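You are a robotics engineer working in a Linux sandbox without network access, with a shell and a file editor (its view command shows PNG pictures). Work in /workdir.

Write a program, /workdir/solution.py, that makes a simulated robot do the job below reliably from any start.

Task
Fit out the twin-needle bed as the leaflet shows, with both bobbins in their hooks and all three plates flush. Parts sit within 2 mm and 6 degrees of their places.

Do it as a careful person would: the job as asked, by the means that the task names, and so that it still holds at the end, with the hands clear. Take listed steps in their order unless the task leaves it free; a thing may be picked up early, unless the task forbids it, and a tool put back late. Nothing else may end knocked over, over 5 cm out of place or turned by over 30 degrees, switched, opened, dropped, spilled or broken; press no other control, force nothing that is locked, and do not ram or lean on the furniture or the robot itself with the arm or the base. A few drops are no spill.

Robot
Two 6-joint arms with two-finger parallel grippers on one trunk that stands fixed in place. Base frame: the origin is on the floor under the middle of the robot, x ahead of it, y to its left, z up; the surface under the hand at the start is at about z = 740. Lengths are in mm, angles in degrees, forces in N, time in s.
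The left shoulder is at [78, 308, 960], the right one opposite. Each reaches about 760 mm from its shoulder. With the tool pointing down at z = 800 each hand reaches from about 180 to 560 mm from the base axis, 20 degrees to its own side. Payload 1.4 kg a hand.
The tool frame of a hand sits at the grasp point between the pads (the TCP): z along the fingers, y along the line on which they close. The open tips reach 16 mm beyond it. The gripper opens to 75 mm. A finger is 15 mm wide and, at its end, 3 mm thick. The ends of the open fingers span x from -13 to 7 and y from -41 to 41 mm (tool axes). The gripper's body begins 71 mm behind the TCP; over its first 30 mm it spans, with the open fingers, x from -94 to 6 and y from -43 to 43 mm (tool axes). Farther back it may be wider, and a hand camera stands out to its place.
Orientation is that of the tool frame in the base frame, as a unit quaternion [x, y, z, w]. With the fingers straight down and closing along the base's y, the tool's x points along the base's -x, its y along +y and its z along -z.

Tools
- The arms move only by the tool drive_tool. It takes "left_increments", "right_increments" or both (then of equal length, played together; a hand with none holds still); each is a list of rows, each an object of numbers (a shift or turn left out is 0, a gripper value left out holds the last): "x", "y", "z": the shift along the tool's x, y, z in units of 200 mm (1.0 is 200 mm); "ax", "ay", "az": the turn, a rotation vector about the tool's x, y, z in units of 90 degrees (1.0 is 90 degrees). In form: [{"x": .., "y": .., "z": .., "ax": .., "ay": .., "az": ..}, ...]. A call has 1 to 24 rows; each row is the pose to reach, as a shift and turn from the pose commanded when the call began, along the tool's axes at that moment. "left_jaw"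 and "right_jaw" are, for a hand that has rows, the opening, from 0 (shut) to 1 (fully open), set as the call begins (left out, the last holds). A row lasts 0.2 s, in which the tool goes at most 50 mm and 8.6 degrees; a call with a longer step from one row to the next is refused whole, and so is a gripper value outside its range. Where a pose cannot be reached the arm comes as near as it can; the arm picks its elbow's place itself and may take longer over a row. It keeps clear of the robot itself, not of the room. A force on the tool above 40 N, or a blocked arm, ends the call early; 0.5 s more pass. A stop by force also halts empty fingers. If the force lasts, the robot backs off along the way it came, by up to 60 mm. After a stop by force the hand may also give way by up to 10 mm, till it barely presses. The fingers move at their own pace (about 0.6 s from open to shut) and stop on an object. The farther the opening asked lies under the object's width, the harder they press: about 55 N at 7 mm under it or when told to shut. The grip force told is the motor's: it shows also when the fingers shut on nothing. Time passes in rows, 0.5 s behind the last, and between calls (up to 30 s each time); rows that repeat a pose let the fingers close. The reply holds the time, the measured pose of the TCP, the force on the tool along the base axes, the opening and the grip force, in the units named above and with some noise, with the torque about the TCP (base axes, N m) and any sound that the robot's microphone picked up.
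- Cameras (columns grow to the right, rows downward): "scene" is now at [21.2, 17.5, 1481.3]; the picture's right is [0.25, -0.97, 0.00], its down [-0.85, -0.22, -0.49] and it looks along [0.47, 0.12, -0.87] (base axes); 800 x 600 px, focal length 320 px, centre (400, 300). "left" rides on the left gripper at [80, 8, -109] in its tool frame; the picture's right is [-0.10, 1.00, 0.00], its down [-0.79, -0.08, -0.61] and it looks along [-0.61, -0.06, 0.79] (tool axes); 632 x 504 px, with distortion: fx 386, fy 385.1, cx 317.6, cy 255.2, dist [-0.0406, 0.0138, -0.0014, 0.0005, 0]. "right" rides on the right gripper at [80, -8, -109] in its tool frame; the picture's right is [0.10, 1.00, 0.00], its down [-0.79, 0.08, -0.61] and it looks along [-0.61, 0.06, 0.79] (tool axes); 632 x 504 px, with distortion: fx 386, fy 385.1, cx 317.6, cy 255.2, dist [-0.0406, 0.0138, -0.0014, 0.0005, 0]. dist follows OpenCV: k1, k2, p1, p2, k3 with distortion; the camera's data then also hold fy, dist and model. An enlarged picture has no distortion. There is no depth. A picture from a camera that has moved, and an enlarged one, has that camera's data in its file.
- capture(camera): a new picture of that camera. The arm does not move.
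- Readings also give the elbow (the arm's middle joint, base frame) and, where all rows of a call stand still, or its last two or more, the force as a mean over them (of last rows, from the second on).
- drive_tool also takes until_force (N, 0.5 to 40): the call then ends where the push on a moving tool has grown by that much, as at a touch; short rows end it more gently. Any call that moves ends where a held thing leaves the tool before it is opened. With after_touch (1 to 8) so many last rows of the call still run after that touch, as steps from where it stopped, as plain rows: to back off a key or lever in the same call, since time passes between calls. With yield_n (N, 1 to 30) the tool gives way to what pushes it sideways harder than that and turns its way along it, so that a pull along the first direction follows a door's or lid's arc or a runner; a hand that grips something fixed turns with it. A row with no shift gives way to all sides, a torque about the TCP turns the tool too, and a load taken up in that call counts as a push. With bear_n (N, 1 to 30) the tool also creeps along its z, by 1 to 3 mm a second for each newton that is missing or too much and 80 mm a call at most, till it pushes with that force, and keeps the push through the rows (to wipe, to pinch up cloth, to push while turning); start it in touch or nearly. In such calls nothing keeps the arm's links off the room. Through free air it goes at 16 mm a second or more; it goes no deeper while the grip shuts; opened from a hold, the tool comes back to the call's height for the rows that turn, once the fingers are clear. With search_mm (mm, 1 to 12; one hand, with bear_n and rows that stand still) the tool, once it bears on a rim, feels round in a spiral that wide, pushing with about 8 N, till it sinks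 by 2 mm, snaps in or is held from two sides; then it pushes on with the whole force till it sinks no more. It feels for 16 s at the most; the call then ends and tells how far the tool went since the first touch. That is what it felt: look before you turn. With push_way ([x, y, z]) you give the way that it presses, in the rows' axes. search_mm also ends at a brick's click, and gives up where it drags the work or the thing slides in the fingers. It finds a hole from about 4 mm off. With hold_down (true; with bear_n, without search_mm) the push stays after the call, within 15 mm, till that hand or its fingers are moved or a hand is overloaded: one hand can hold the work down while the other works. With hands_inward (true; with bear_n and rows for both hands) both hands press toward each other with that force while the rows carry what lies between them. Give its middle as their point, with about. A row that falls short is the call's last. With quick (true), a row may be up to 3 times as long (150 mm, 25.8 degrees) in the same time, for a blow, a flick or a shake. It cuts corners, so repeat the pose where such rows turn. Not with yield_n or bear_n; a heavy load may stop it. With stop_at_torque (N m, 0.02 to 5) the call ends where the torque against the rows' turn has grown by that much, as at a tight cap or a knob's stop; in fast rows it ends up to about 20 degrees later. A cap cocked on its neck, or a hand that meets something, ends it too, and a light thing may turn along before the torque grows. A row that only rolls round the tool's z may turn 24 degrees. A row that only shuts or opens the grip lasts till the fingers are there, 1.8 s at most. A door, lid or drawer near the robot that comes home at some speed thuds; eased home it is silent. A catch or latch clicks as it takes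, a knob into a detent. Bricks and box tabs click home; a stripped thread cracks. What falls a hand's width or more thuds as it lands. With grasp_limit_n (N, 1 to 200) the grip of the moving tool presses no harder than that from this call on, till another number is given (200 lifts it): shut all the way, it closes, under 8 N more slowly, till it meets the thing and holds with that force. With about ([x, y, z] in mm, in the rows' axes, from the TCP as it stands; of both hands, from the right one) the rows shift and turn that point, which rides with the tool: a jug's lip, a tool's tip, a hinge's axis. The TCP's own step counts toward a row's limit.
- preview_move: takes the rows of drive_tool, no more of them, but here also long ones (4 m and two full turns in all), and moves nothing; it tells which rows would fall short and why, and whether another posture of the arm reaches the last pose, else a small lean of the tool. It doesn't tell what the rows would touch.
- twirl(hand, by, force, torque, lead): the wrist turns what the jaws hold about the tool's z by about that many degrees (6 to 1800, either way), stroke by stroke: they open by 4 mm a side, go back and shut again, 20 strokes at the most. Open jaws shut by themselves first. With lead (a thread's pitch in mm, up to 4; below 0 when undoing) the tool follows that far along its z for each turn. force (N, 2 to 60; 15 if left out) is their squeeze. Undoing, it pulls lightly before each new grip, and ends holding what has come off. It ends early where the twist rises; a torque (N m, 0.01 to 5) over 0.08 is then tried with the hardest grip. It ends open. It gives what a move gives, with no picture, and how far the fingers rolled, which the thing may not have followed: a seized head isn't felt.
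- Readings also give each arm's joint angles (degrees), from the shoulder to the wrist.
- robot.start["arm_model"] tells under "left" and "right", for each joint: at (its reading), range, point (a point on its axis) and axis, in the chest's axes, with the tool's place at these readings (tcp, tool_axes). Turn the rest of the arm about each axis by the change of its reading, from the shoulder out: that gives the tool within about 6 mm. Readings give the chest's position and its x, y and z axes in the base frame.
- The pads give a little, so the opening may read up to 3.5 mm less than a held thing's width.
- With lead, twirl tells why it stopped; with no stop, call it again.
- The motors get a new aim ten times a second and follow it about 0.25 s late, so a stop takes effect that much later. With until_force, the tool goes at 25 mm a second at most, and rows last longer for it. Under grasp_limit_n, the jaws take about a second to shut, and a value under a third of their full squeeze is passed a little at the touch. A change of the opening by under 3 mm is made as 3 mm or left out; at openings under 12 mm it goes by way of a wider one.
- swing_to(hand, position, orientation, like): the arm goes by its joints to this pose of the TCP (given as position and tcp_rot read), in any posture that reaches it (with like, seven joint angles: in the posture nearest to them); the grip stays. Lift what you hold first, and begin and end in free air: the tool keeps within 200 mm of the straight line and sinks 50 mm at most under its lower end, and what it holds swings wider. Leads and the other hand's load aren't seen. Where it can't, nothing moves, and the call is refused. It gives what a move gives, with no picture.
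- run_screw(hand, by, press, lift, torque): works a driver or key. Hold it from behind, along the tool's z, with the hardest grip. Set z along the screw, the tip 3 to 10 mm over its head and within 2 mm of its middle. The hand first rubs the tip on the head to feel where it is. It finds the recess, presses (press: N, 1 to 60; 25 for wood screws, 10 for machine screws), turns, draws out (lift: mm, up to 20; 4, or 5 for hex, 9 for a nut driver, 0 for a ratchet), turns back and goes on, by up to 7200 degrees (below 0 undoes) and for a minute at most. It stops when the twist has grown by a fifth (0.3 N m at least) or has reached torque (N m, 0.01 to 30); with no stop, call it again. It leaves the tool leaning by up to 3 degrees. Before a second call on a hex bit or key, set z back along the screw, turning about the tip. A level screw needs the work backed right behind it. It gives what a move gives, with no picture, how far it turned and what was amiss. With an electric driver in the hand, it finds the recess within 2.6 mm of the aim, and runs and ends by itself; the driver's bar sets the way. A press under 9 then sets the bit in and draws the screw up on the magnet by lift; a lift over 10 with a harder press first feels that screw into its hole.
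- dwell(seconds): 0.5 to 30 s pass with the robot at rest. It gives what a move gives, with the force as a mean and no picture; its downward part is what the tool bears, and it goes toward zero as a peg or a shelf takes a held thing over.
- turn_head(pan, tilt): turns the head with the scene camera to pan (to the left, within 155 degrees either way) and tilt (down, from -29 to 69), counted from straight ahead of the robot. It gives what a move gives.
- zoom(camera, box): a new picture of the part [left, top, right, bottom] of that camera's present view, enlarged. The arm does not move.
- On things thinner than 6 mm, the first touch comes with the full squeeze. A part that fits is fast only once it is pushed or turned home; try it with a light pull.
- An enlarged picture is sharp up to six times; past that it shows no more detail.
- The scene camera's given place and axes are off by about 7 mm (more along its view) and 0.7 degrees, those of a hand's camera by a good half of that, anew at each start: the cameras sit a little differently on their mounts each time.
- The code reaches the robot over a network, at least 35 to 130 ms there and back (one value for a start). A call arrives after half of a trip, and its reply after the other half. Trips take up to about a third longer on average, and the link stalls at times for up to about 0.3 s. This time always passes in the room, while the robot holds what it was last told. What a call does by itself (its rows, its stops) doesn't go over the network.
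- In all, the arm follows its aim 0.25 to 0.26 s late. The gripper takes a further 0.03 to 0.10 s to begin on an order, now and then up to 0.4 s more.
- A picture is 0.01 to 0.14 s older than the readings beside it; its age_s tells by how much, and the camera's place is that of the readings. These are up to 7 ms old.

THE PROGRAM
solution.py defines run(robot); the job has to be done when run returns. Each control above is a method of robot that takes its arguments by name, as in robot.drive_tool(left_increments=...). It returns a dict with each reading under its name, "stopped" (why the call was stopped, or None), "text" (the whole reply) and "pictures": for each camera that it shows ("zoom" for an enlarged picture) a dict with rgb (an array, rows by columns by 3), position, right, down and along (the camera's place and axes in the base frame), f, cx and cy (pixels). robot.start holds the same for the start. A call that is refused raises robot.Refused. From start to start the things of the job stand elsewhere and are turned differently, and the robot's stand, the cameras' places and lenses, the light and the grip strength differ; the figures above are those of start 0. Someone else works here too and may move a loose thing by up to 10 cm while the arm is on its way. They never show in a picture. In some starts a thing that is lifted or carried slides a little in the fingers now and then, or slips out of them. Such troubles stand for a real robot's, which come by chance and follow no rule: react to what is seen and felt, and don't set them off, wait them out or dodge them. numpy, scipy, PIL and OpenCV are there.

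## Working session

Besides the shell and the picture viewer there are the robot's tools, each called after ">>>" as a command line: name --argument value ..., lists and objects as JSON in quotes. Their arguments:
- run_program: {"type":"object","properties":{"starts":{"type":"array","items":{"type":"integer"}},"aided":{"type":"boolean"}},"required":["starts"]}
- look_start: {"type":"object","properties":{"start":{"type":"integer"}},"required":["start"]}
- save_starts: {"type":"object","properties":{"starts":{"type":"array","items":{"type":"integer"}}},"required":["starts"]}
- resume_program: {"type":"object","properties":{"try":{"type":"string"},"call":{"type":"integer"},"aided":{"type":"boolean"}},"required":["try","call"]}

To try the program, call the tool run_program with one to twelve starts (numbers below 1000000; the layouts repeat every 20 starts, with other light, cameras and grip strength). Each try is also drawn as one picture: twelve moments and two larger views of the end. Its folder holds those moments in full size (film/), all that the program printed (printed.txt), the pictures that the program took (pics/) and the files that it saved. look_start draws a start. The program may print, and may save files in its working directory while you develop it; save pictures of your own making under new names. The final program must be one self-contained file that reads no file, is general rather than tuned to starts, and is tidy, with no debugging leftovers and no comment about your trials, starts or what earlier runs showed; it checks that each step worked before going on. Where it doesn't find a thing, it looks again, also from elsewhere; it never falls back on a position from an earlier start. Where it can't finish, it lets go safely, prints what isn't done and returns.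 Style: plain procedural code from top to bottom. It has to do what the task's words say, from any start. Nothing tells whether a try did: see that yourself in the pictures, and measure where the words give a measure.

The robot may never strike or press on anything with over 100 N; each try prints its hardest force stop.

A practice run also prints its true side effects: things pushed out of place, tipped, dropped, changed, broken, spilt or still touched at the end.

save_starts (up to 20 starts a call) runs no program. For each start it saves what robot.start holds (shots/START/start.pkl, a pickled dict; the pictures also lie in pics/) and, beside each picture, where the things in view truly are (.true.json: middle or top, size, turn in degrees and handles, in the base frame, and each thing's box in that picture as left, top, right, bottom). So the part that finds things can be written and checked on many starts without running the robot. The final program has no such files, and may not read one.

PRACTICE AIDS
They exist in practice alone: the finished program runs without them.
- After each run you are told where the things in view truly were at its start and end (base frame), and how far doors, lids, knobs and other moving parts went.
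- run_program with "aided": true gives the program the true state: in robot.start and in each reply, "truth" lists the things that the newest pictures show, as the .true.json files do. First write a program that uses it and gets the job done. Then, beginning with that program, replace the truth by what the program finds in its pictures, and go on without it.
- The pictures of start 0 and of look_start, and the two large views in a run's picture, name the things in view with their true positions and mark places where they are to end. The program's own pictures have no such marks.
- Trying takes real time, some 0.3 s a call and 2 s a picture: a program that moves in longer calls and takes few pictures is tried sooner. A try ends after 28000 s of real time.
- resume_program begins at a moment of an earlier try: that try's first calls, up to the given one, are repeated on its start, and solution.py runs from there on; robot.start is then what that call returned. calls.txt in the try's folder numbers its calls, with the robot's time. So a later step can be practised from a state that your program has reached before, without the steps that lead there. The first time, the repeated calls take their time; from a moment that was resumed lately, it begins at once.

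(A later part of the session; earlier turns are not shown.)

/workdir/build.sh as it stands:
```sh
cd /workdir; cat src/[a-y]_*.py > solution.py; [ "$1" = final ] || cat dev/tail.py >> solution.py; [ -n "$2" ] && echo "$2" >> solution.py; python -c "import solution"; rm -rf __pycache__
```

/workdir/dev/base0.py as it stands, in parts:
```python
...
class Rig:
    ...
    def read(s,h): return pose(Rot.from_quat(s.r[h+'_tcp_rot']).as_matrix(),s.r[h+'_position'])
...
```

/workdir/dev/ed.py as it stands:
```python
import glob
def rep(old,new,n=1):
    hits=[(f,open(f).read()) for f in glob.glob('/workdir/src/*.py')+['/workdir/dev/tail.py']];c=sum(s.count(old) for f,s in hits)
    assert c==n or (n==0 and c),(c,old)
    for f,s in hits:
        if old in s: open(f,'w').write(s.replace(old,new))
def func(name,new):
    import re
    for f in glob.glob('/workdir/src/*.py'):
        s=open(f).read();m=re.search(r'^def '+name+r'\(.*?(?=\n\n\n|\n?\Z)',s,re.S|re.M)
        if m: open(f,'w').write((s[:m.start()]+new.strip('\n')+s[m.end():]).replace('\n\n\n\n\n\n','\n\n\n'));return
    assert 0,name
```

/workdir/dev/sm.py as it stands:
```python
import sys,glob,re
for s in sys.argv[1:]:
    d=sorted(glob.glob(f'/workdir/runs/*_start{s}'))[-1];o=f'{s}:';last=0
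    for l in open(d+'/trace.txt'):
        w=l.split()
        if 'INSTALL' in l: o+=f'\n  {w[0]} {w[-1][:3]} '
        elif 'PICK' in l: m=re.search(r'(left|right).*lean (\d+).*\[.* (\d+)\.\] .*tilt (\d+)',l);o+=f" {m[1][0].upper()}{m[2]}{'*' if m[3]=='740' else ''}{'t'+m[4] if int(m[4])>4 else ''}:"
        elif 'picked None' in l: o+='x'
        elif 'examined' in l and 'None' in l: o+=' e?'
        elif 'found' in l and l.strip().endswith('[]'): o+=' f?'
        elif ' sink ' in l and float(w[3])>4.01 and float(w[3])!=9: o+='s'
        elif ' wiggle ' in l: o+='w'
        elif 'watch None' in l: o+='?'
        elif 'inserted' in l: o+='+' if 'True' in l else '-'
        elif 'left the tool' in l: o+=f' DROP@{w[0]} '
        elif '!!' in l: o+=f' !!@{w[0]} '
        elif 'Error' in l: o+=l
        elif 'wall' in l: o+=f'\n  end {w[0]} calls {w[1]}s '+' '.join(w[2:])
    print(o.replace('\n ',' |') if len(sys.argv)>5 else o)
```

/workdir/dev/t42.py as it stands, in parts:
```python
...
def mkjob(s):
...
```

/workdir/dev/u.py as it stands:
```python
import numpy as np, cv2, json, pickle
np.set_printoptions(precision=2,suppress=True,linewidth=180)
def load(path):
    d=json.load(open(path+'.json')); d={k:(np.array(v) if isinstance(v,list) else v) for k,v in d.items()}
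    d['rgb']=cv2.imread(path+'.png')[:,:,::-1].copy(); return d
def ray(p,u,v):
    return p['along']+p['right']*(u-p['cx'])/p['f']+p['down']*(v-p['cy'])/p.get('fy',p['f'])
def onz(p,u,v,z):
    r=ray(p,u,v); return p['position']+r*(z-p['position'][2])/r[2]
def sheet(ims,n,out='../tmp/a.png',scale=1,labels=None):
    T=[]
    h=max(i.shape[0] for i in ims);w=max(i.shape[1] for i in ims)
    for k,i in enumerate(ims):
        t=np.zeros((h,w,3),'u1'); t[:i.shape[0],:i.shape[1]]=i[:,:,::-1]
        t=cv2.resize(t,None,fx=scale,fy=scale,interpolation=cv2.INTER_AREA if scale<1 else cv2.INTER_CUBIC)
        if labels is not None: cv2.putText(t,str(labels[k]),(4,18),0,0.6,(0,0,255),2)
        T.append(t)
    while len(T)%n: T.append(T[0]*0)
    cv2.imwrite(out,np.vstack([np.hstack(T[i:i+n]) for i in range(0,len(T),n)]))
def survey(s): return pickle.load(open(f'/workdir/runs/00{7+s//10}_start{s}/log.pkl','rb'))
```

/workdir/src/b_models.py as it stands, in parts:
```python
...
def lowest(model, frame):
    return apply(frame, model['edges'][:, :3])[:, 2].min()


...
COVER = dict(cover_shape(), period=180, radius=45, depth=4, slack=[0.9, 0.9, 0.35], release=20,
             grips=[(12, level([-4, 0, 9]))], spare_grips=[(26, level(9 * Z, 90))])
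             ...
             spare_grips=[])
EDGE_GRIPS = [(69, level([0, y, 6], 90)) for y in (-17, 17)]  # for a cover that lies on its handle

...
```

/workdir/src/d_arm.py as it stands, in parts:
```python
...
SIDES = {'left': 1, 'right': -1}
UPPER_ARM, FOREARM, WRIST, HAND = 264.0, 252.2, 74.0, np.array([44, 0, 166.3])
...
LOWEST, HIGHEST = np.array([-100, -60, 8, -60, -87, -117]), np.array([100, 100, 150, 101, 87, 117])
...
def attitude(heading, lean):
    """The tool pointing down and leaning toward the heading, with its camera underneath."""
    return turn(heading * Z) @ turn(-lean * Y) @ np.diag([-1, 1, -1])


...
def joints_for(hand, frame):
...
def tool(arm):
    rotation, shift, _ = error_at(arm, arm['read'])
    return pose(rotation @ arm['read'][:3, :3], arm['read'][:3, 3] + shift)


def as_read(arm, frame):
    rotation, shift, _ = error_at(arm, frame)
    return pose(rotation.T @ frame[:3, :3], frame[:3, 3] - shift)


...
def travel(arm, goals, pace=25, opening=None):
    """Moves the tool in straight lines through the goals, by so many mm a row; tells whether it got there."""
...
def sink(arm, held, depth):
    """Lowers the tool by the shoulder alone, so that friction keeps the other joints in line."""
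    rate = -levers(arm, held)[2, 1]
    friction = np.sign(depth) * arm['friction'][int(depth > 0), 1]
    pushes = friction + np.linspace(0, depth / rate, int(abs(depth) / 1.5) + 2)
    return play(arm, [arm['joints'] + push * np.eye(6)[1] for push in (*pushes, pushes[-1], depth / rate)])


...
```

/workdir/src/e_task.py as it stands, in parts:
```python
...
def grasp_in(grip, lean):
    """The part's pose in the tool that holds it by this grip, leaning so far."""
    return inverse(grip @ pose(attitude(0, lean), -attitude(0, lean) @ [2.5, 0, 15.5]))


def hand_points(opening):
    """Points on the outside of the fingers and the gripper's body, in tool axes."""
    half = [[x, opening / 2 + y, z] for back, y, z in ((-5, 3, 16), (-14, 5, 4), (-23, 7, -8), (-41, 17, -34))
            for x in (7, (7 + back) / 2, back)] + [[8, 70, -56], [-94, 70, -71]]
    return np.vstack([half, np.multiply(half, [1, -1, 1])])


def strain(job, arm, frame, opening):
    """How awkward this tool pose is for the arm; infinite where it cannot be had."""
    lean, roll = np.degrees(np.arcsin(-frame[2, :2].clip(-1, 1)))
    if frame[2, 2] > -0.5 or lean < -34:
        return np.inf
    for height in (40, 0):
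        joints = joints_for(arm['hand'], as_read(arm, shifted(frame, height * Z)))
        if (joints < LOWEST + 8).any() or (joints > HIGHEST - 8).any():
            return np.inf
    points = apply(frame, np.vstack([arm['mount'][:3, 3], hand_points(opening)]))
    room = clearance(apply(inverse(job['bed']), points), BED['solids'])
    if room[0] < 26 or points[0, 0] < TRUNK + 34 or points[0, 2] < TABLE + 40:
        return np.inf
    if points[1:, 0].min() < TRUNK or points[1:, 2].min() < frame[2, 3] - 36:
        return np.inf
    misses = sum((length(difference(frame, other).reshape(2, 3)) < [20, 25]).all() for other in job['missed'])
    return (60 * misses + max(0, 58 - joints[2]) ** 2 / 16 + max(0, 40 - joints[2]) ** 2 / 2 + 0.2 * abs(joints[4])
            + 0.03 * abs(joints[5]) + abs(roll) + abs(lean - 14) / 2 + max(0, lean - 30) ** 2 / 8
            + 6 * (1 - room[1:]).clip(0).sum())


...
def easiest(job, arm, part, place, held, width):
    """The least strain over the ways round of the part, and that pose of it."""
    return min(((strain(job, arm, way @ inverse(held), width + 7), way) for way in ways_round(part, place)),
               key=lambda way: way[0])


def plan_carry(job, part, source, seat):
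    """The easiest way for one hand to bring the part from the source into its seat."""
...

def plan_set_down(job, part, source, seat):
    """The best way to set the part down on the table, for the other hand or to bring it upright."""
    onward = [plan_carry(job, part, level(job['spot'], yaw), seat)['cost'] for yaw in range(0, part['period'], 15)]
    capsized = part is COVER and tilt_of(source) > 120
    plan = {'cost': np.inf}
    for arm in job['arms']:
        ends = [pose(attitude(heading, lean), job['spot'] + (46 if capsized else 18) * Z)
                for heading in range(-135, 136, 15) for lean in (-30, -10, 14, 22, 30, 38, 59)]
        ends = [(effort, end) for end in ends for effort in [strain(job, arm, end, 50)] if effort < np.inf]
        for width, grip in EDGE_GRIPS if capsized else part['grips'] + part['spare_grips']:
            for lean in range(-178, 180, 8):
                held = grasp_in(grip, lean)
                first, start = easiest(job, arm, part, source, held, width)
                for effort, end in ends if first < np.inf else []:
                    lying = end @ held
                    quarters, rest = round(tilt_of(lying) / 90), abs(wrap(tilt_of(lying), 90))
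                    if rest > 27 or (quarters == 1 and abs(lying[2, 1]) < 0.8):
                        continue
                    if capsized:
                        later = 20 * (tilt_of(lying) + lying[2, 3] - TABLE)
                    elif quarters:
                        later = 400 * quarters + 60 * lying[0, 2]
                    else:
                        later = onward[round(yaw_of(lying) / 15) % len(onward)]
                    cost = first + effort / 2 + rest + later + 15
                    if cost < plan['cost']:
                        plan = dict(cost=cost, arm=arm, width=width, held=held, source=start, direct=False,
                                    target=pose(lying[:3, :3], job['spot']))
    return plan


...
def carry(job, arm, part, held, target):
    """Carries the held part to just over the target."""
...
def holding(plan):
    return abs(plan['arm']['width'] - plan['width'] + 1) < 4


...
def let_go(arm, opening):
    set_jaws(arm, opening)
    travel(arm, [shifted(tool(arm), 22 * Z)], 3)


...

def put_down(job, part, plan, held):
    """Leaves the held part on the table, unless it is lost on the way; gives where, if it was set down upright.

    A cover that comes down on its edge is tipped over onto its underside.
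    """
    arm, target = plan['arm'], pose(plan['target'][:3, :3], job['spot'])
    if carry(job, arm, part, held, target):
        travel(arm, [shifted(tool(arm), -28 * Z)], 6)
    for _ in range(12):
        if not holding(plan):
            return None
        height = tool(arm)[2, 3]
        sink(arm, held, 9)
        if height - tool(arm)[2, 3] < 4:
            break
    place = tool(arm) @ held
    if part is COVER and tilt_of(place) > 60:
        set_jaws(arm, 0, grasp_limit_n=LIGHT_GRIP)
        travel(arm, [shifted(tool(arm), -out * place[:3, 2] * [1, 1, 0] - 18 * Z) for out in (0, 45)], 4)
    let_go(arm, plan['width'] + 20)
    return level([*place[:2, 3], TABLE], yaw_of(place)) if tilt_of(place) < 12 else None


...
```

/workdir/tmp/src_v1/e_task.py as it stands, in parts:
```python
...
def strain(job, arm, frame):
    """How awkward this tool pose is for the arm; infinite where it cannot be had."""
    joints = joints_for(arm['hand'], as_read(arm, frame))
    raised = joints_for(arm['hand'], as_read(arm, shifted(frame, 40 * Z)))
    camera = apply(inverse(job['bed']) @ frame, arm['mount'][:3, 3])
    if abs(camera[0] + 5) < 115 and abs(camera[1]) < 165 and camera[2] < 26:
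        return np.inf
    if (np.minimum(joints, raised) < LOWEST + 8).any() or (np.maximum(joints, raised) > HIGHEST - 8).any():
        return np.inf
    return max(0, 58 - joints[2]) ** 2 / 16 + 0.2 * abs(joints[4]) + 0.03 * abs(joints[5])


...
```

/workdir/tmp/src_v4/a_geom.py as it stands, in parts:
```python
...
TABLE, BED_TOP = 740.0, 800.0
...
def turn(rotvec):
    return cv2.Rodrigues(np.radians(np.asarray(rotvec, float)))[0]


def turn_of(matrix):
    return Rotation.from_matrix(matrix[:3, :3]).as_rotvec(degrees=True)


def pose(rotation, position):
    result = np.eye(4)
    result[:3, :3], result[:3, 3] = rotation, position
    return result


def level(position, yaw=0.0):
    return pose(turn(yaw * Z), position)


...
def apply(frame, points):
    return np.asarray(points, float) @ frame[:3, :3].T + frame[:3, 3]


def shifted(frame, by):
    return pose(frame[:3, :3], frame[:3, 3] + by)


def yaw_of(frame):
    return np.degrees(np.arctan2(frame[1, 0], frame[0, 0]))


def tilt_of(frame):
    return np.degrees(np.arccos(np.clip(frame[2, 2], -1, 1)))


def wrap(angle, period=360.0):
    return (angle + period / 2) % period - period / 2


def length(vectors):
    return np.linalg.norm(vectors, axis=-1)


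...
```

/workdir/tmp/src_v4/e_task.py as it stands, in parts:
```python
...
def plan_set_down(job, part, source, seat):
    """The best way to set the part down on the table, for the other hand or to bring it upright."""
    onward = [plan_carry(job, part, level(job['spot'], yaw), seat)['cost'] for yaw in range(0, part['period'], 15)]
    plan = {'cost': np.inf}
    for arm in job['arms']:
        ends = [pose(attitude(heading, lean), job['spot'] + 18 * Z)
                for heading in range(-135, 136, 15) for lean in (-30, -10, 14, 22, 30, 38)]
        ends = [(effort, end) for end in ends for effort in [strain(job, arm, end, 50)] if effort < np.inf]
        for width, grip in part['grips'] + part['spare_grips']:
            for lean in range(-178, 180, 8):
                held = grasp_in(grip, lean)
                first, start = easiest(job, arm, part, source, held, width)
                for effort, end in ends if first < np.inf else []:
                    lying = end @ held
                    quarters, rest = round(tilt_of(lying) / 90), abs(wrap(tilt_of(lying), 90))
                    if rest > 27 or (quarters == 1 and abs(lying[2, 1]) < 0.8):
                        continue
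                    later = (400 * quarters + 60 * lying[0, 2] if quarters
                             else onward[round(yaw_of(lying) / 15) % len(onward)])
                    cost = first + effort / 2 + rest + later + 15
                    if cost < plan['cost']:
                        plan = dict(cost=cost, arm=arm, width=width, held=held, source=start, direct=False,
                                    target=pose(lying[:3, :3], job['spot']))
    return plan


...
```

```bash
cd /workdir && python dev/sm.py 56 59 62 60; for s in 56 59 62 60; do echo == $s; grep -E "PICK|!!|examined|found|picked|jaws" runs/029_start$s/trace.txt | cut -c1-190 | sed -n 5,40p; done | head -90
```

```text
56:
  23 cov  L26: DROP@46 - R130*t175: DROP@84  !!@86  L22:sw+
  138 cov  L18: DROP@163 -    if _T['calls'] > CAP: raise RuntimeError('CAP')
RuntimeError: CAP

  end 171 calls 283s wall 315 cpu 50
59:
  22 cov  L34: DROP@50 - R138*t179: !!@78  L138*t179: !!@116  R138*t179: !!@147  L138*t179:    if _T['calls'] > CAP: raise RuntimeError('CAP')
RuntimeError: CAP

  end 171 calls 333s wall 370 cpu 75
62:
  23 cov  L38: DROP@48 - L138*t174:x R138*t179:x    if _T['calls'] > CAP: raise RuntimeError('CAP')
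RuntimeError: CAP

  end 171 calls 274s wall 293 cpu 50
60:
  23 cov  L30: DROP@45  DROP@48 - e? L30:sw+
  142 cov  L22: DROP@164 -    if _T['calls'] > CAP: raise RuntimeError('CAP')
RuntimeError: CAP

  end 171 calls 260s wall 300 cpu 48
== 56
  42    57   picked [ 1.26  0.1   1.06 -0.42  0.05 -0.19]
  46    67 !! TEST left the tool [438.55  51.82 851.9 ]
  55    72  found hook cover [([397.0, 74.0, 753.0], 66, 179), ([204.0, 344.0, 753.0], -95, 103)]
  57    88   examined left ([392.0, 72.0, 761.0], -113, 177)
  62   105   examined right ([383.0, 73.0, 749.0], -116, 175)
  62   105   PICK hook cover right cost 2478 lean 130 w 69 [383.  73. 749.] -116 [370.  20. 740.] 45 tilt 175 100
  73   120     jaws 0 69.4 (0.0, 33.9)
  75   122   picked [ 0.08 -0.5   0.14 -0.26  0.35  0.11]
  83   145     jaws 0 69.8 (0.2, 9.0)
  84   151 !! STOPPED drive_tool stopped in row 20 (right hand): the held thing left the tool; the commanded pose is now the measured one
  86   152 !! TEST tilt before release 20 (sup 0.35), unpivoted 99
  87   154     jaws 89 74.9 (0.0, 0.1)
  98   165  found hook cover [([356.0, 25.0, 736.0], 38, 1), ([467.0, 550.0, 754.0], 32, 106)]
 100   182   examined left ([355.0, 23.0, 742.0], 38, 0)
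 102   188   examined left ([354.0, 22.0, 741.0], 38, 0)
 102   188   PICK hook cover left cost 22 lean 22 w 12 [354.  22. 741.] 38 [545.  53. 796.] 0 tilt 0 0
 108   196     jaws 0 11.5 (36.7, 0.1)
 110   199   picked [-0.55 -0.05 -0.12  0.28 -0.1   0.08]
 130   228     jaws 0 11.8 (8.3, 0.0)
 135   236     jaws 32 32.0 (0.0, 0.1)
 147   246  found hook cover [([442.0, 320.0, 761.0], 85, 0)]
 149   252   examined left ([450.0, 337.0, 752.0], 84, 0)
 149   252   PICK hook cover left cost 12 lean 18 w 12 [450. 337. 752.] 84 [545. 155. 796.] 0 tilt 0 0
 157   264     jaws 0 11.5 (38.8, 0.1)
 159   266   picked [-0.46  0.14  0.45 -0.98  0.6   0.02]
 163   278 !! TEST left the tool [447.72 156.37 854.01]
== 59
  45    61   picked [-0.    0.12 -0.38  0.02  0.55  0.03]
  50    76 !! TEST left the tool [450.11 -42.82 853.18]
  59    81  found hook cover [([394.0, -49.0, 747.0], -36, 177)]
  61    98   examined right ([389.0, -46.0, 757.0], -36, 179)
  63   106   examined right ([389.0, -46.0, 757.0], -36, 179)
  63   106   PICK hook cover right cost 2636 lean 138 w 69 [389. -46. 757.] -36 [370.  20. 740.] 45 tilt 179 108
  69   114     jaws 0 69.3 (42.9, 37.6)
  71   116   picked [ 0.25  0.14  0.06  0.04 -0.21  0.06]
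  76   131     jaws 0 69.6 (42.6, 8.6)
  78   136 !! TEST tilt before release 171 (sup 0.70), unpivoted 108
  79   138     jaws 89 74.9 (42.4, 0.0)
  90   149  found hook cover [([363.0, 38.0, 749.0], 41, 177), ([191.0, 297.0, 754.0], 91, 103)]
  93   167   examined right ([354.0, 40.0, 759.0], 41, 178)
  97   182   examined left ([355.0, 33.0, 762.0], -139, 179)
  97   182   PICK hook cover left cost 2640 lean 138 w 69 [355.  33. 762.] -139 [370.  20. 740.] 150 tilt 179 108
 105   193     jaws 0 69.3 (38.2, 0.0)
 107   196   picked [-0.01 -0.3  -1.06  0.14 -0.89 -0.1 ]
 114   215     jaws 0 69.6 (8.6, 0.1)
 116   220 !! TEST tilt before release 167 (sup 0.85), unpivoted 106
 117   223     jaws 89 74.9 (0.2, 0.0)
 128   233  found hook cover [([380.0, 10.0, 751.0], 152, 178)]
 130   247   examined right ([378.0, 12.0, 758.0], 152, 179)
 132   255   examined right ([378.0, 12.0, 757.0], -28, 179)
 132   255   PICK hook cover right cost 2636 lean 138 w 69 [378.  12. 757.] -28 [370.  20. 740.] 45 tilt 179 108
 137   262     jaws 0 69.3 (0.1, 33.5)
 139   264   picked [ 0.04 -0.63 -0.64  0.65  0.42  0.52]
 145   281     jaws 0 69.6 (0.0, 8.3)
 147   286 !! TEST tilt before release 123 (sup 0.70), unpivoted 107
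 148   289     jaws 89 74.9 (0.1, 0.0)
 159   300  found hook cover [([361.0, 40.0, 752.0], -139, 178)]
 161   314   examined left ([356.0, 36.0, 762.0], -139, 179)
 163   321   examined left ([355.0, 35.0, 762.0], -139, 179)
 163   321   PICK hook cover left cost 2635 lean 138 w 69 [355.  35. 762.] -139 [370.  20. 740.] 150 tilt 179 108
 171   333     jaws 0 69.3 (37.7, 0.1)
== 62
  44    63   picked [-0.62  0.09  1.02 -0.25  0.1   0.06]
  48    73 !! TEST left the tool [496.39  11.85 850.42]
  57    79  found hook cover [([467.0, 21.0, 757.0], 2, 179), ([238.0, 295.0, 754.0], -87, 106)]
  60    98   examined left ([473.0, 16.0, 754.0], 2, 175)
  62   105   examined left ([473.0, 5.0, 750.0], -178, 174)
  62   105   PICK hook cover left cost 2698 lean 138 w 69 [473.   5. 750.] -178 [370.  20. 740.] -45 tilt 174 108
 102   160     jaws 79 74.8 (0.0, 0.1)
 103   163   picked None
 113   170  found hook cover [([467.0, 21.0, 757.0], 2, 179)]
 116   186   examined right ([469.0, 24.0, 754.0], -178, 179)
 118   193   examined right ([469.0, 23.0, 755.0], 2, 179)
 118   193   PICK hook cover right cost 2728 lean 138 w 69 [469.  23. 755.] 2 [370.  20. 740.] -135 tilt 179 108
 158   248     jaws 79 74.8 (0.2, 0.0)
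 159   251   picked None
 169   258  found hook cover [([467.0, 21.0, 757.0], 2, 179)]
== 60
  43    58   picked [ 0.32  0.23 -0.85  0.06 -0.02  0.17]
  45    68 !! STOPPED drive_tool stopped in row 15 (left hand): the held thing left the tool; the commanded pose is now the measured one
  48    72 !! TEST left the tool [460.94  53.3  856.73]
  57    77  found hook cover [([403.0, 129.0, 736.0], -1, 1), ([162.0, 386.0, 755.0], -98, 142), ([190.0, 324.0, 757.0], -89, 103)]
  59    96   examined left ([402.0, 129.0, 740.0], 179, 0)
  61   102   examined left None
  70   108  found hook cover [([339.0, 88.0, 737.0], 1, 2)]
  72   121   examined left ([339.0, 91.0, 742.0], 1, 0)
  74   127   examined left ([338.0, 89.0, 741.0], 1, 0)
  74   127   PICK hook cover left cost 26 lean 30 w 12 [338.  89. 741.] 1 [552.  49. 796.] 0 tilt 0 0
  84   141     jaws 0 11.2 (36.2, 0.0)
```

```bash
cd /workdir/dev && python - <<'E'
from ed import *
rep("""        ends = [pose(attitude(heading, lean), job['spot'] + (46 if capsized else 18) * Z)
                for heading in range(-135, 136, 15) for lean in (-30, -10, 14, 22, 30, 38, 59)]
""","""        ends = [pose(attitude(heading, lean), job['spot'] + 18 * Z)
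                for heading in range(-135, 136, 15) for lean in (-30, -10, 14, 22, 30, 38)]
""")
func('put_down','''
def put_down(job, part, plan, held):
    """Leaves the held part on the table, unless it is lost on the way; gives where, if it was set down upright.

    A cover that hangs by its upper edge is swung past the vertical, so that it comes to lie on its underside.
    """
    arm, target = plan['arm'], pose(plan['target'][:3, :3], job['spot'])
    hanging = part is COVER and tilt_of(target) > 60
    if carry(job, arm, part, held, target):
        swing = pose(turn(hanging * (tilt_of(target) - 76) * Y), 0)
        travel(arm, [shifted(tool(arm) @ swing, -28 * Z)], 6)
    for _ in range(0 if hanging else 12):
        if not holding(plan):
            return None
        height = tool(arm)[2, 3]
        sink(arm, held, 9)
        if height - tool(arm)[2, 3] < 4:
            break
    place = tool(arm) @ held
    let_go(arm, plan['width'] + 20)
    return level([*place[:2, 3], TABLE], yaw_of(place)) if tilt_of(place) < 12 else None
''')
E
python - <<'E'
from lib import *
print(turn_of(pose(attitude(30,-30).T@attitude(30,-60),0)))
E
cd .. && sh build.sh dev "CAP, DROPS, EDGE, SKIP = 130, ('cover',), True, ('bobbin', 'dog', 'plate', 'guide')"
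```

```text
[ 0. 30.  0.]
```

```bash
cd /workdir/dev && python - <<'E'
from lib import *
for w,g in EDGE_GRIPS:
    h=grasp_in(g,138);l=pose(attitude(0,-30),0)@h;print(g[:3,3],tilt_of(l),l[:3,3])
E
python - <<'E'
from ed import *
import re
print(open('/workdir/src/e_task.py').read().count('EDGE_GRIPS'))
E
```

```text
[  0. -17.   6.] 167.99999999999994 [-27.79   0.    -9.84]
[ 0. 17.  6.] 167.99999999999994 [ 5.47 -0.   -2.77]
1
```

```bash
cd /workdir/dev && python - <<'E'
from lib import *
for w,g in EDGE_GRIPS:
    h=grasp_in(g,-138);l=pose(attitude(0,-30),0)@h;print(g[:3,3],tilt_of(l),l[:3,3],lowest(COVER,l))
    f=pose(attitude(0,-62),0);l=f@h;print('   ',tilt_of(l),lowest(COVER,l),apply(f,hand_points(69))[:,2].min())
E
```

```text
[  0. -17.   6.] 108.0 [-9.46  0.    5.85] -21.023173213679748
    75.99999999999999 -16.224320098973557 -49.66459277094087
[ 0. 17.  6.] 108.0 [  1.04  -0.   -26.49] -53.359094767714964
    75.99999999999999 -49.21437479235743 -49.66459277094087
```

```bash
cd /workdir/dev && python - <<'E'
from ed import *
rep("""                for heading in range(-135, 136, 15) for lean in (-30, -10, 14, 22, 30, 38)]
""","""                for heading in range(-135, 136, 15) for lean in ([-30] if capsized else [-30, -10, 14, 22, 30, 38])]
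""")
rep("in EDGE_GRIPS if capsized","in [EDGE_GRIP] if capsized")
rep("EDGE_GRIPS = [(69, level([0, y, 6], 90)) for y in (-17, 17)]  #","EDGE_GRIP = 69, level([0, 17, 6], 90)  #")
rep("""                    if capsized:
                        later = 20 * (tilt_of(lying) + lying[2, 3] - TABLE)
                    elif quarters:
                        later = 400 * quarters + 60 * lying[0, 2]
                    else:
                        later = onward[round(yaw_of(lying) / 15) % len(onward)]
                    cost = first + effort / 2 + rest + later + 15
""","""                    if quarters:
                        later = 400 * quarters + 60 * lying[0, 2]
                    else:
                        later = onward[round(yaw_of(lying) / 15) % len(onward)]
                    cost = first + effort / 2 + (4 if capsized else 1) * rest + later + 15
""")
func('put_down','''
def tip_over(arm, held):
    """Swings a cover that hangs by its upper edge past the vertical, so that it comes to lie on its underside."""
    tipped = tool(arm) @ pose(turn((tilt_of(tool(arm) @ held) - 76) * Y), 0)
    height = apply(tipped, hand_points(arm['width']))[:, 2].min() - TABLE
    travel(arm, [shifted(tipped, (16 - height) * Z)], 6)


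def touch_down(plan, held):
    """Lowers the held part till it meets what is under it; tells whether it is still held."""
    arm = plan['arm']
    for _ in range(12):
        if not holding(plan):
            return False
        height = tool(arm)[2, 3]
        sink(arm, held, 9)
        if height - tool(arm)[2, 3] < 4:
            break
    return True


def put_down(job, part, plan, held):
    """Leaves the held part on the table, unless it is lost on the way; gives where, if it was set down upright."""
    arm, target = plan['arm'], pose(plan['target'][:3, :3], job['spot'])
    arrived = carry(job, arm, part, held, target)
    if arrived and part is COVER and 60 < tilt_of(target) < 120:
        tip_over(arm, held)
    else:
        if arrived:
            travel(arm, [shifted(tool(arm), -28 * Z)], 6)
        if not touch_down(plan, held):
            return None
    place = tool(arm) @ held
    let_go(arm, plan['width'] + 20)
    return level([*place[:2, 3], TABLE], yaw_of(place)) if tilt_of(place) < 12 else None
''')
E
cd .. && sh build.sh dev "CAP, DROPS, EDGE, SKIP = 125, ('cover',), True, ('bobbin', 'dog', 'plate', 'guide')"
```

```text
(no output)
```

>>> run_program --starts '[56,59,58]'

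```text
start 56: the program ran to its end; ended at 197 s after 126 calls; force stops 0; side effects: none; picture: runs/030_start56/film.png
truly, at the start (base frame, mm): topstitch bobbin middle [512.0, -153.0, 762.0], turned -90.0 degrees; hook cover middle [352.0, 339.0, 765.0], turned -6.0 degrees; topstitch bobbin middle [572.0, -154.0, 762.0], turned -90.0 degrees; hook cover middle [451.0, 328.0, 765.0], turned -6.0 degrees; twin feed dog middle [452.0, -153.0, 762.0], turned 0.0 degrees; brass throat plate middle [262.0, 348.0, 759.0], turned -6.0 degrees; edge guide middle [387.0, -152.0, 758.0], turned -90.0 degrees; bobbin board middle [477.0, -153.0, 750.0], turned -90.0 degrees; plate board middle [362.0, 338.0, 748.0], turned -96.0 degrees; tension disc middle [550.0, -515.0, 759.0], turned -90.0 degrees
truly, at the end (base frame, mm): topstitch bobbin middle [512.0, -153.0, 762.0], turned -90.0 degrees; hook cover middle [550.0, 59.0, 804.0], turned -90.0 degrees; topstitch bobbin middle [572.0, -154.0, 762.0], turned -90.0 degrees; hook cover middle [451.0, 328.0, 765.0], turned -6.0 degrees; twin feed dog middle [452.0, -153.0, 762.0], turned 0.0 degrees; brass throat plate middle [262.0, 348.0, 759.0], turned -6.0 degrees; edge guide middle [387.0, -152.0, 758.0], turned -90.0 degrees; plate board middle [362.0, 338.0, 748.0], turned -96.0 degrees; tension disc middle [550.0, -515.0, 759.0], turned -90.0 degrees; tension disc middle [610.0, -515.0, 759.0], turned -90.0 degrees; bobbin board middle [477.0, -153.0, 750.0], turned -90.0 degrees; disc board middle [610.0, -575.0, 750.0], turned -90.0 degrees; felt washer middle [670.0, -515.0, 759.0], turned -90.0 degrees
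truly, parts that move: blue kit box lid flap turns from 90 (shut) to 0 (open) degrees: 0 at the start, 0 to 0 on the way, 0 at the end
                ^^^^^^^^^^^^^^^^^^^^^^^^^
RuntimeError: CAP

start 59: the program ran to its end; ended at 233 s after 126 calls; force stops 1, the hardest at 56 N; side effects: none; picture: runs/030_start59/film.png
truly, at the start (base frame, mm): topstitch bobbin middle [485.0, -241.0, 762.0], turned -82.0 degrees; hook cover middle [426.0, 276.0, 765.0], turned -1.0 degrees; topstitch bobbin middle [545.0, -233.0, 762.0], turned -82.0 degrees; hook cover middle [525.0, 274.0, 765.0], turned -1.0 degrees; twin feed dog middle [426.0, -249.0, 762.0], turned 8.0 degrees; brass throat plate middle [336.0, 278.0, 759.0], turned -1.0 degrees; edge guide middle [361.0, -257.0, 758.0], turned -82.0 degrees; plate board middle [435.0, 276.0, 748.0], turned -91.0 degrees; bobbin board middle [451.0, -245.0, 750.0], turned -82.0 degrees
truly, at the end (base frame, mm): hook cover middle [425.0, 276.0, 765.0], turned -1.0 degrees; hook cover middle [376.0, 13.0, 748.0], turned 106.0 degrees; brass throat plate middle [336.0, 278.0, 759.0], turned -1.0 degrees; edge guide middle [361.0, -257.0, 758.0], turned -82.0 degrees; bobbin board middle [451.0, -245.0, 750.0], turned -82.0 degrees; plate board middle [435.0, 276.0, 748.0], turned -91.0 degrees; leaflet middle [786.0, 121.0, 873.0], turned -89.0 degrees
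                ^^^^^^^^^^^^^^^^^^^^^^^^^
RuntimeError: CAP

start 58: the program ran to its end; ended at 222 s after 126 calls; force stops 1, the hardest at 46 N; side effects: twin small board is still touched; picture: runs/030_start58/film.png
truly, at the start (base frame, mm): topstitch bobbin middle [423.0, -68.0, 762.0], turned -113.0 degrees; hook cover middle [423.0, 412.0, 765.0], turned 4.0 degrees; topstitch bobbin middle [479.0, -91.0, 762.0], turned -113.0 degrees; hook cover middle [523.0, 419.0, 765.0], turned 4.0 degrees; twin feed dog middle [368.0, -45.0, 762.0], turned -23.0 degrees; brass throat plate middle [333.0, 406.0, 759.0], turned 4.0 degrees; edge guide middle [308.0, -19.0, 758.0], turned -113.0 degrees; plate board middle [433.0, 412.0, 748.0], turned -86.0 degrees; tension disc middle [550.0, -465.0, 759.0], turned -90.0 degrees; tension disc middle [610.0, -465.0, 759.0], turned -90.0 degrees
truly, at the end (base frame, mm): 
                ^^^^^^^^^^^^^^^^^^^^^^^^^
RuntimeError: CAP
```

```bash
cd /workdir && python dev/sm.py 56 59 58; for s in 59 58; do echo == $s; grep -E "PICK|!!|examined|found|picked|jaws|travel" runs/030_start$s/trace.txt | awk '$1>58' | cut -c1-200 | head -34; done
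```

```text
56:
  23 cov  L26: DROP@49  DROP@52 - L26: DROP@78 - L26:sw+
  123 cov     if _T['calls'] > CAP: raise RuntimeError('CAP')
RuntimeError: CAP

  end 126 calls 197s wall 243 cpu 44
59:
  22 cov  L34: DROP@47 - L138*t178: !!@77  !!@79  R138*t179: !!@113     if _T['calls'] > CAP: raise RuntimeError('CAP')
RuntimeError: CAP

  end 126 calls 232s wall 266 cpu 49
58:
  23 cov  L22t6: DROP@53 - L138*t178:x L138*t179: !!@97  !!@99  L138*t179:    if _T['calls'] > CAP: raise RuntimeError('CAP')
RuntimeError: CAP

  end 126 calls 222s wall 275 cpu 56
== 59
  59    97   examined right ([380.0, -32.0, 757.0], -174, 179)
  60   107       travel right [ 310. -430.  960.] off [ 1.21  0.35 -3.71  0.25  0.22  0.51] w 74.9
  63   114       travel left [377.33  -6.82 804.29] off [ 3.2   4.46 -4.44  0.83  0.29  1.03] w 74.9
  64   114   examined left ([378.0, -38.0, 762.0], -174, 178)
  64   114   PICK hook cover left cost 522 lean 138 w 69 [378. -38. 762.] -174 [370.  20. 740.] -60 tilt 178 108
  65   116       travel left [375.28 -12.72 785.57] off [ 1.68  2.76 -0.52  0.33  0.28  0.48] w 74.9
  67   119       travel left [374.74 -13.69 770.32] off [-0.28  3.42 -1.57  0.36  0.46  0.56] w 74.9
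  72   125     jaws 0 69.3 (36.9, 0.1)
  74   128       travel left [374.3  -13.03 779.84] off [-3.44  2.26 -4.99  0.78  0.95 -0.06] w 69.3
  74   128   picked [-0.03 -1.06 -0.16 -0.61 -0.36 -0.17]
  76   137       travel left [368.38  19.18 838.3 ] off [ 1.99 -2.12 -2.55  0.25 -1.   -0.73] w 69.3
  77   141 !! STOPPED drive_tool stopped in row 14 (left hand): the force on the tool passed its limit at 56 N (the readings are from after the stop); the commanded pose is now the measured one
  78   141       travel left [370.37  17.06 805.21] off [ 47.81 -37.84  16.33   8.31 -18.65  12.56] w 69.3
  79   141 !! TEST tilt before release 158 (sup 0.72), unpivoted 96
  80   144     jaws 89 74.9 (0.0, 0.1)
  81   147       travel left [418.38 -20.88 843.95] off [ 9.76 -4.45 -4.3  -1.57 -3.24 -0.08] w 74.9
  82   152       travel left [310. 430. 960.] off [ 0.34 -1.54  2.95  0.68 -0.88 -0.07] w 74.9
  90   153  found hook cover [([399.0, -69.0, 749.0], -53, 179)]
  91   166       travel right [378.7  -84.04 825.6 ] off [-0.76 -3.01 -5.51  0.04  1.18 -0.81] w 74.9
  92   166   examined right ([396.0, -68.0, 756.0], -54, 179)
  93   173       travel right [375.25 -83.17 803.61] off [-1.22 -4.16 -6.92 -0.73  1.29 -0.39] w 74.9
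  94   173   examined right ([396.0, -68.0, 756.0], -54, 179)
  94   173   PICK hook cover right cost 521 lean 138 w 69 [396. -68. 756.] -54 [370.  20. 740.] -165 tilt 179 108
  95   175       travel right [375.48 -83.04 780.51] off [ 0.18 -2.88 -3.52 -0.5   0.95 -0.44] w 74.9
  97   177       travel right [375.17 -83.15 765.32] off [-1.23 -3.69 -3.13 -0.51  0.83 -0.24] w 74.9
 106   189     jaws 0 69.3 (0.0, 38.1)
 108   192       travel right [375.09 -83.12 774.55] off [-2.79 -2.38 -1.86 -0.45  0.73 -0.07] w 69.3
 108   192   picked [ 0.29 -0.11 -0.42  0.17  0.24 -0.45]
 110   201       travel right [370.09  21.47 837.33] off [ 1.6  -4.7  -5.54 -1.17  0.11 -0.36] w 69.3
 112   208       travel right [371.68  16.78 806.87] off [-0.57 -2.38 -7.48 -1.58  0.42 -0.62] w 69.3
 113   208 !! TEST tilt before release 77 (sup 0.67), unpivoted 78
 114   210     jaws 89 74.9 (0.1, 0.0)
 115   213       travel right [370.74  14.47 821.69] off [ 2.25  1.04  2.    0.16 -0.46  0.03] w 74.9
 116   218       travel right [ 310. -430.  960.] off [-1.39  0.14  3.69  0.07 -0.47 -0.09] w 74.9
== 58
  62    84  found hook cover [([326.0, 127.0, 756.0], 139, 179), ([479.0, 613.0, 753.0], -155, 115)]
  63   101       travel left [308.61 107.33 832.61] off [-2.89  1.33 -4.37  0.12  1.52 -0.05] w 74.9
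  64   101   examined left ([318.0, 125.0, 751.0], 141, 179)
  65   108       travel left [302.   105.72 798.79] off [ 0.74  3.27 -1.95  1.18 -0.02 -0.46] w 74.9
  66   108   examined left ([318.0, 126.0, 751.0], -39, 178)
  66   108   PICK hook cover left cost 500 lean 138 w 69 [318. 126. 751.] -39 [380.  80. 740.] -45 tilt 178 108
  67   110       travel left [302.09 106.39 776.02] off [-1.58  0.94 -1.78  0.12  0.38 -0.15] w 74.9
  69   112       travel left [301.55 104.93 760.82] off [ 1.46  0.53 -0.98 -0.26 -0.26  0.39] w 74.9
  72   116     jaws 0 15.6 (11.8, 0.1)
  73   118     jaws 79 74.5 (0.0, 0.0)
  74   121       travel left [315.15 102.89 798.94] off [ 1.83 -2.81  2.2  -0.59 -0.45 -0.16] w 74.5
  74   121   picked None
  75   126       travel left [310. 430. 960.] off [-0.74 -0.67 -3.16  0.06  0.48  0.14] w 74.5
  83   126  found hook cover [([351.0, 124.0, 743.0], -35, 174), ([466.0, 570.0, 753.0], 58, 118)]
  84   143       travel left [338.31 103.57 819.92] off [-1.86 -0.31 -2.79 -0.11  1.08  0.01] w 74.5
  85   143   examined left ([338.0, 121.0, 752.0], -34, 179)
  86   150       travel left [323.67 100.21 799.93] off [-2.92  0.4  -3.89 -0.18  1.02  0.1 ] w 74.5
  87   150   examined left ([338.0, 121.0, 751.0], -34, 179)
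  87   150   PICK hook cover left cost 501 lean 138 w 69 [338. 121. 751.] -34 [380.  80. 740.] -45 tilt 179 108
  88   152       travel left [323.38 100.21 776.05] off [-0.53  1.28 -1.61 -0.05  0.12  0.26] w 74.5
  90   155       travel left [323.7  100.51 761.01] off [-0.35  0.34 -1.57  0.19  0.15 -0.1 ] w 74.5
  92   157     jaws 0 69.0 (39.0, 0.0)
  94   160       travel left [323.19 100.55 771.16] off [ 1.59 -1.36  0.48 -0.35 -0.33 -0.11] w 69.0
  94   160   picked [0.42 0.81 0.19 0.01 0.09 0.44]
  96   166       travel left [379.42  79.72 836.65] off [ 0.96  1.67 -4.81  0.77 -0.35 -0.33] w 69.0
  97   170 !! STOPPED drive_tool stopped in row 19 (left hand): the force on the tool passed its limit at 46 N (the readings are from after the stop); the commanded pose is now the measured one
  98   171       travel left [380.38  81.4  806.58] off [ 24.77  -3.04  31.05   2.89 -12.97   1.6 ] w 69.0
  99   171 !! TEST tilt before release 87 (sup 0.86), unpivoted 87
 100   174     jaws 89 74.9 (0.1, 0.1)
 101   177       travel left [405.23  78.11 859.54] off [ 5.57 -1.45 -9.7  -0.44 -2.13  0.22] w 74.9
 102   181       travel left [310. 430. 960.] off [-0.03  0.23  6.94  0.73 -1.39  0.14] w 74.9
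 110   182  found hook cover [([392.0, 9.0, 754.0], 129, 178), ([556.0, 602.0, 756.0], -155, 112)]
 112   200       travel left [372.42  -7.21 831.15] off [-1.84  0.34 -3.11 -0.    1.02 -0.15] w 74.9
 113   200   examined left ([385.0, 8.0, 753.0], -49, 179)
```

View /workdir/runs/030_start58/film.png

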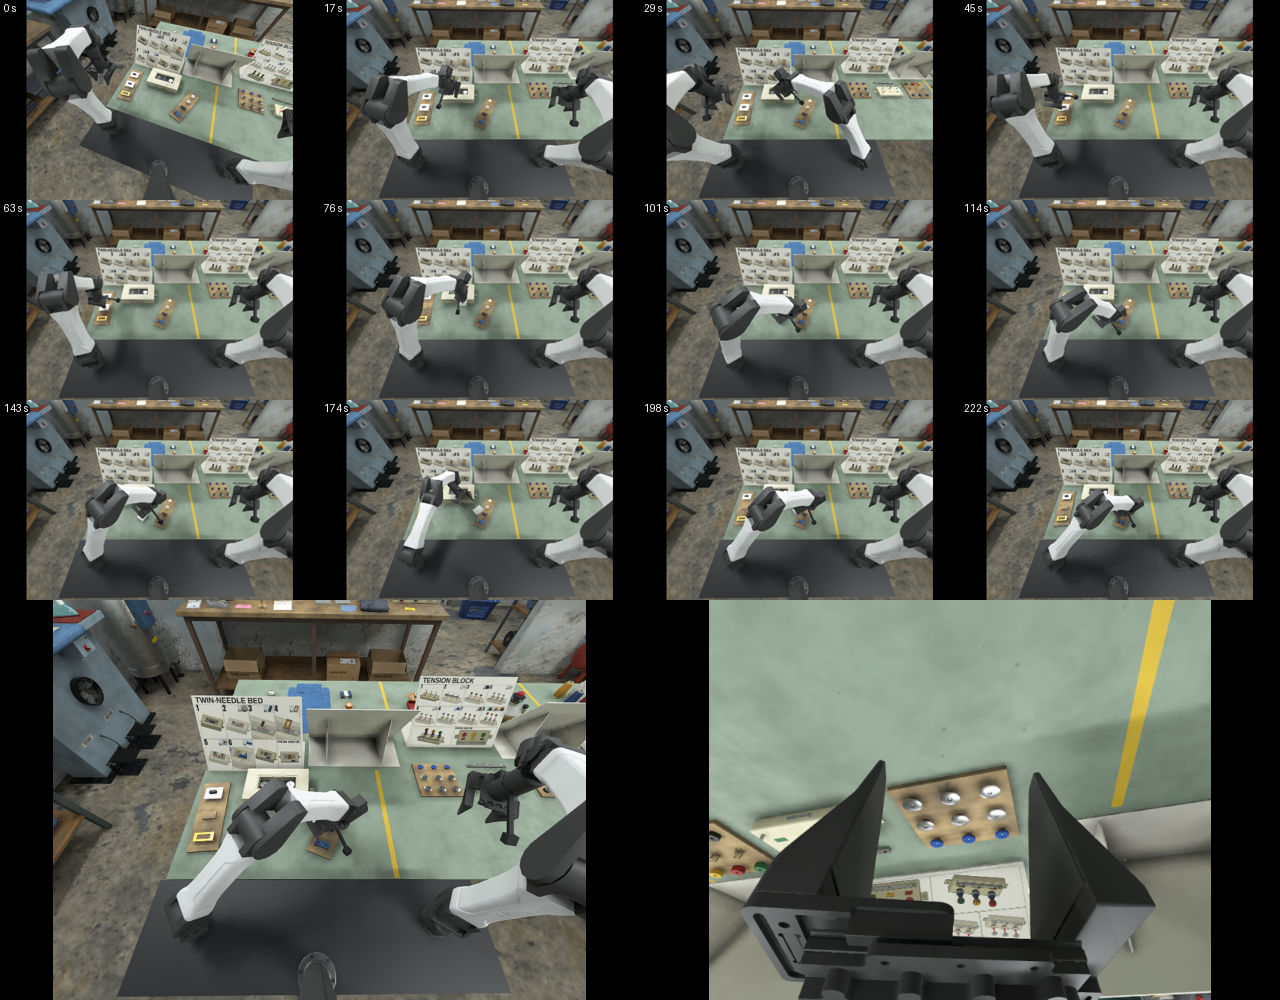

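```bash
cd /workdir/dev && python - <<'E'
from t42 import *
j,_=mkjob(18)
for spot in ([370,20,740],[320,100,740],[400,-80,740],[380,180,740],[310,-50,740]):
  for arm in j['arms']:
    for h in (30,45,60):
        f=pose(attitude(h*SIDES[arm['hand']],-30),np.add(spot,18*Z));g=pose(attitude(h*SIDES[arm['hand']],-62),np.add(spot,70*Z))
        print(spot,arm['hand'],h,'%.0f'%strain(j,arm,f,50),joints_for(arm['hand'],g).round(),apply(g,-HAND).round())
E
```

```text
[370, 20, 740] left 30 31 [-23.  97.   0. 132. -45. -32.] [515. 104. 849.]
[370, 20, 740] left 45 38 [-21.  77.  39. 101. -54. -46.] [488. 138. 849.]
[370, 20, 740] left 60 116 [-19.  62.  70.  68. -60. -67.] [454. 165. 849.]
[370, 20, 740] right 30 44 [ 27.  96.   0. 129.  48.  36.] [515. -64. 849.]
[370, 20, 740] right 45 30 [ 25.  80.  32. 100.  56.  53.] [488. -98. 849.]
[370, 20, 740] right 60 31 [24. 62. 68. 61. 61. 77.] [ 454. -125.  849.]
[320, 100, 740] left 30 28 [-16.  73.  52. 108. -39. -26.] [465. 184. 849.]
[320, 100, 740] left 45 29 [-12.  64.  70.  92. -48. -36.] [438. 218. 849.]
[320, 100, 740] left 60 30 [ -9.  55.  88.  71. -56. -51.] [404. 245. 849.]
[320, 100, 740] right 30 47 [ 38.  95.   0. 120.  55.  49.] [465.  16. 849.]
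[320, 100, 740] right 45 31 [37. 72. 47. 76. 61. 73.] [438. -18. 849.]
[320, 100, 740] right 60 31 [ 37.  56.  80.  31.  61. 104.] [404. -45. 849.]
[400, -80, 740] left 30 inf [-31.  95.   0. 127. -51. -41.] [545.   4. 849.]
[400, -80, 740] left 45 113 [-30.  95.   0. 112. -58. -60.] [518.  38. 849.]
[400, -80, 740] left 60 31 [-29.  70.  50.  62. -62. -88.] [484.  65. 849.]
[400, -80, 740] right 30 34 [ 16.  97.   0. 136.  39.  26.] [ 545. -164.  849.]
[400, -80, 740] right 45 29 [ 12.  85.  23. 117.  48.  36.] [ 518. -198.  849.]
[400, -80, 740] right 60 30 [10. 68. 57. 87. 56. 52.] [ 484. -225.  849.]
[380, 180, 740] left 30 27 [ -4.  92.  12. 133. -30. -18.] [525. 264. 849.]
[380, 180, 740] left 45 28 [ -0.  77.  42. 114. -39. -25.] [498. 298. 849.]
[380, 180, 740] left 60 51 [  4.  67.  62.  96. -47. -35.] [464. 325. 849.]
[380, 180, 740] right 30 inf [ 40.  94.   0. 118.  56.  53.] [525.  96. 849.]
[380, 180, 740] right 45 inf [40. 94.  0. 96. 62. 78.] [498.  62. 849.]
[380, 180, 740] right 60 124 [ 40.  75.  41.  47.  61. 110.] [464.  35. 849.]
[310, -50, 740] left 30 30 [-34.  85.  22. 112. -53. -44.] [455.  34. 849.]
[310, -50, 740] left 45 31 [-32.  66.  61.  76. -59. -64.] [428.  68. 849.]
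[310, -50, 740] left 60 31 [-32.  53.  89.  36. -62. -93.] [394.  95. 849.]
[310, -50, 740] right 30 29 [ 23.  73.  50. 106.  45.  32.] [ 455. -134.  849.]
[310, -50, 740] right 45 30 [20. 63. 71. 85. 53. 45.] [ 428. -168.  849.]
[310, -50, 740] right 60 31 [17. 52. 91. 58. 60. 65.] [ 394. -195.  849.]
```

```bash
cd /workdir/dev && python - <<'E'
from ed import *
rep("""    if frame[2, 2] > -0.5 or lean < -34:
        return np.inf
    for height in (40, 0):
        joints = joints_for(arm['hand'], as_read(arm, shifted(frame, height * Z)))
        if (joints < LOWEST + 8).any() or (joints > HIGHEST - 8).any():
            return np.inf
""","""    if frame[2, 2] > -0.5 or lean < -34 or not (in_reach(arm, frame) and in_reach(arm, shifted(frame, 40 * Z))):
        return np.inf
""")
rep("""    misses = sum((length(""","""    joints = joints_for(arm['hand'], as_read(arm, frame))
    misses = sum((length(""")
rep('''def strain(job''','''def in_reach(arm, frame):
    joints = joints_for(arm['hand'], as_read(arm, frame))
    return (joints > LOWEST + 8).all() and (joints < HIGHEST - 8).all()


def strain(job''')
func('plan_set_down','''
def release_poses(job, arm, capsized):
    """The tool poses over the free spot, with their strain; for a capsized cover, those that let it be tipped over."""
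    ends = [pose(attitude(heading, lean), job['spot'] + 18 * Z)
            for heading in range(-135, 136, 15) for lean in ([-30] if capsized else [-30, -10, 14, 22, 30, 38])]
    if capsized:
        ends = [end for end in ends if in_reach(arm, shifted(end @ pose(turn(36 * Y), 0), 60 * Z))]
    return [(effort, end) for end in ends for effort in [strain(job, arm, end, 50)] if effort < np.inf]


def plan_set_down(job, part, source, seat):
    """The best way to set the part down on the table, for the other hand or to bring it upright."""
    onward = [plan_carry(job, part, level(job['spot'], yaw), seat)['cost'] for yaw in range(0, part['period'], 15)]
    capsized = part is COVER and tilt_of(source) > 120
    plan = {'cost': np.inf}
    for arm in job['arms']:
        ends = release_poses(job, arm, capsized)
        for width, grip in [EDGE_GRIP] if capsized else part['grips'] + part['spare_grips']:
            for lean in range(-178, 180, 8):
                held = grasp_in(grip, lean)
                first, start = easiest(job, arm, part, source, held, width)
                for effort, end in ends if first < np.inf else []:
                    lying = end @ held
                    quarters, rest = round(tilt_of(lying) / 90), abs(wrap(tilt_of(lying), 90))
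                    if rest > 27 or (quarters == 1 and abs(lying[2, 1]) < 0.8):
                        continue
                    if quarters:
                        later = 400 * quarters + 60 * lying[0, 2]
                    else:
                        later = onward[round(yaw_of(lying) / 15) % len(onward)]
                    cost = first + effort / 2 + (4 if capsized else 1) * rest + later + 15
                    if cost < plan['cost']:
                        plan = dict(cost=cost, arm=arm, width=width, held=held, source=start, direct=False,
                                    target=pose(lying[:3, :3], job['spot']))
    return plan
''')
rep("(16 - height) * Z)], 6)","(22 - height) * Z)], 6)")
E
python - <<'E'
from t42 import *
j,_=mkjob(18)
for spot in ([370,20,740],[320,100,740],[400,-80,740],[380,180,740],[310,-50,740]):
  j['spot']=np.array(spot)
  for arm in j['arms']:
    print(spot,arm['hand'],[(round(wrap(yaw_of(e)+180)),round(s)) for s,e in release_poses(j,arm,True)])
E
cd .. && sh build.sh dev "CAP, DROPS, EDGE, SKIP = 135, ('cover',), True, ('bobbin', 'dog', 'plate', 'guide')"
```

```text
[370, 20, 740] left [(60, 116), (75, 97)]
[370, 20, 740] right [(-60, 31)]
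[320, 100, 740] left [(-135, 30), (60, 30), (75, 31)]
[320, 100, 740] right [(-60, 31), (-45, 31)]
[400, -80, 740] left [(60, 31)]
[400, -80, 740] right [(-75, 31), (-60, 30), (135, 31)]
[380, 180, 740] left [(-135, 31), (-120, 30), (75, 142), (90, 31), (105, 31)]
[380, 180, 740] right []
[310, -50, 740] left [(45, 31), (60, 31)]
[310, -50, 740] right [(-75, 31), (-60, 31), (-45, 30), (135, 30)]
```

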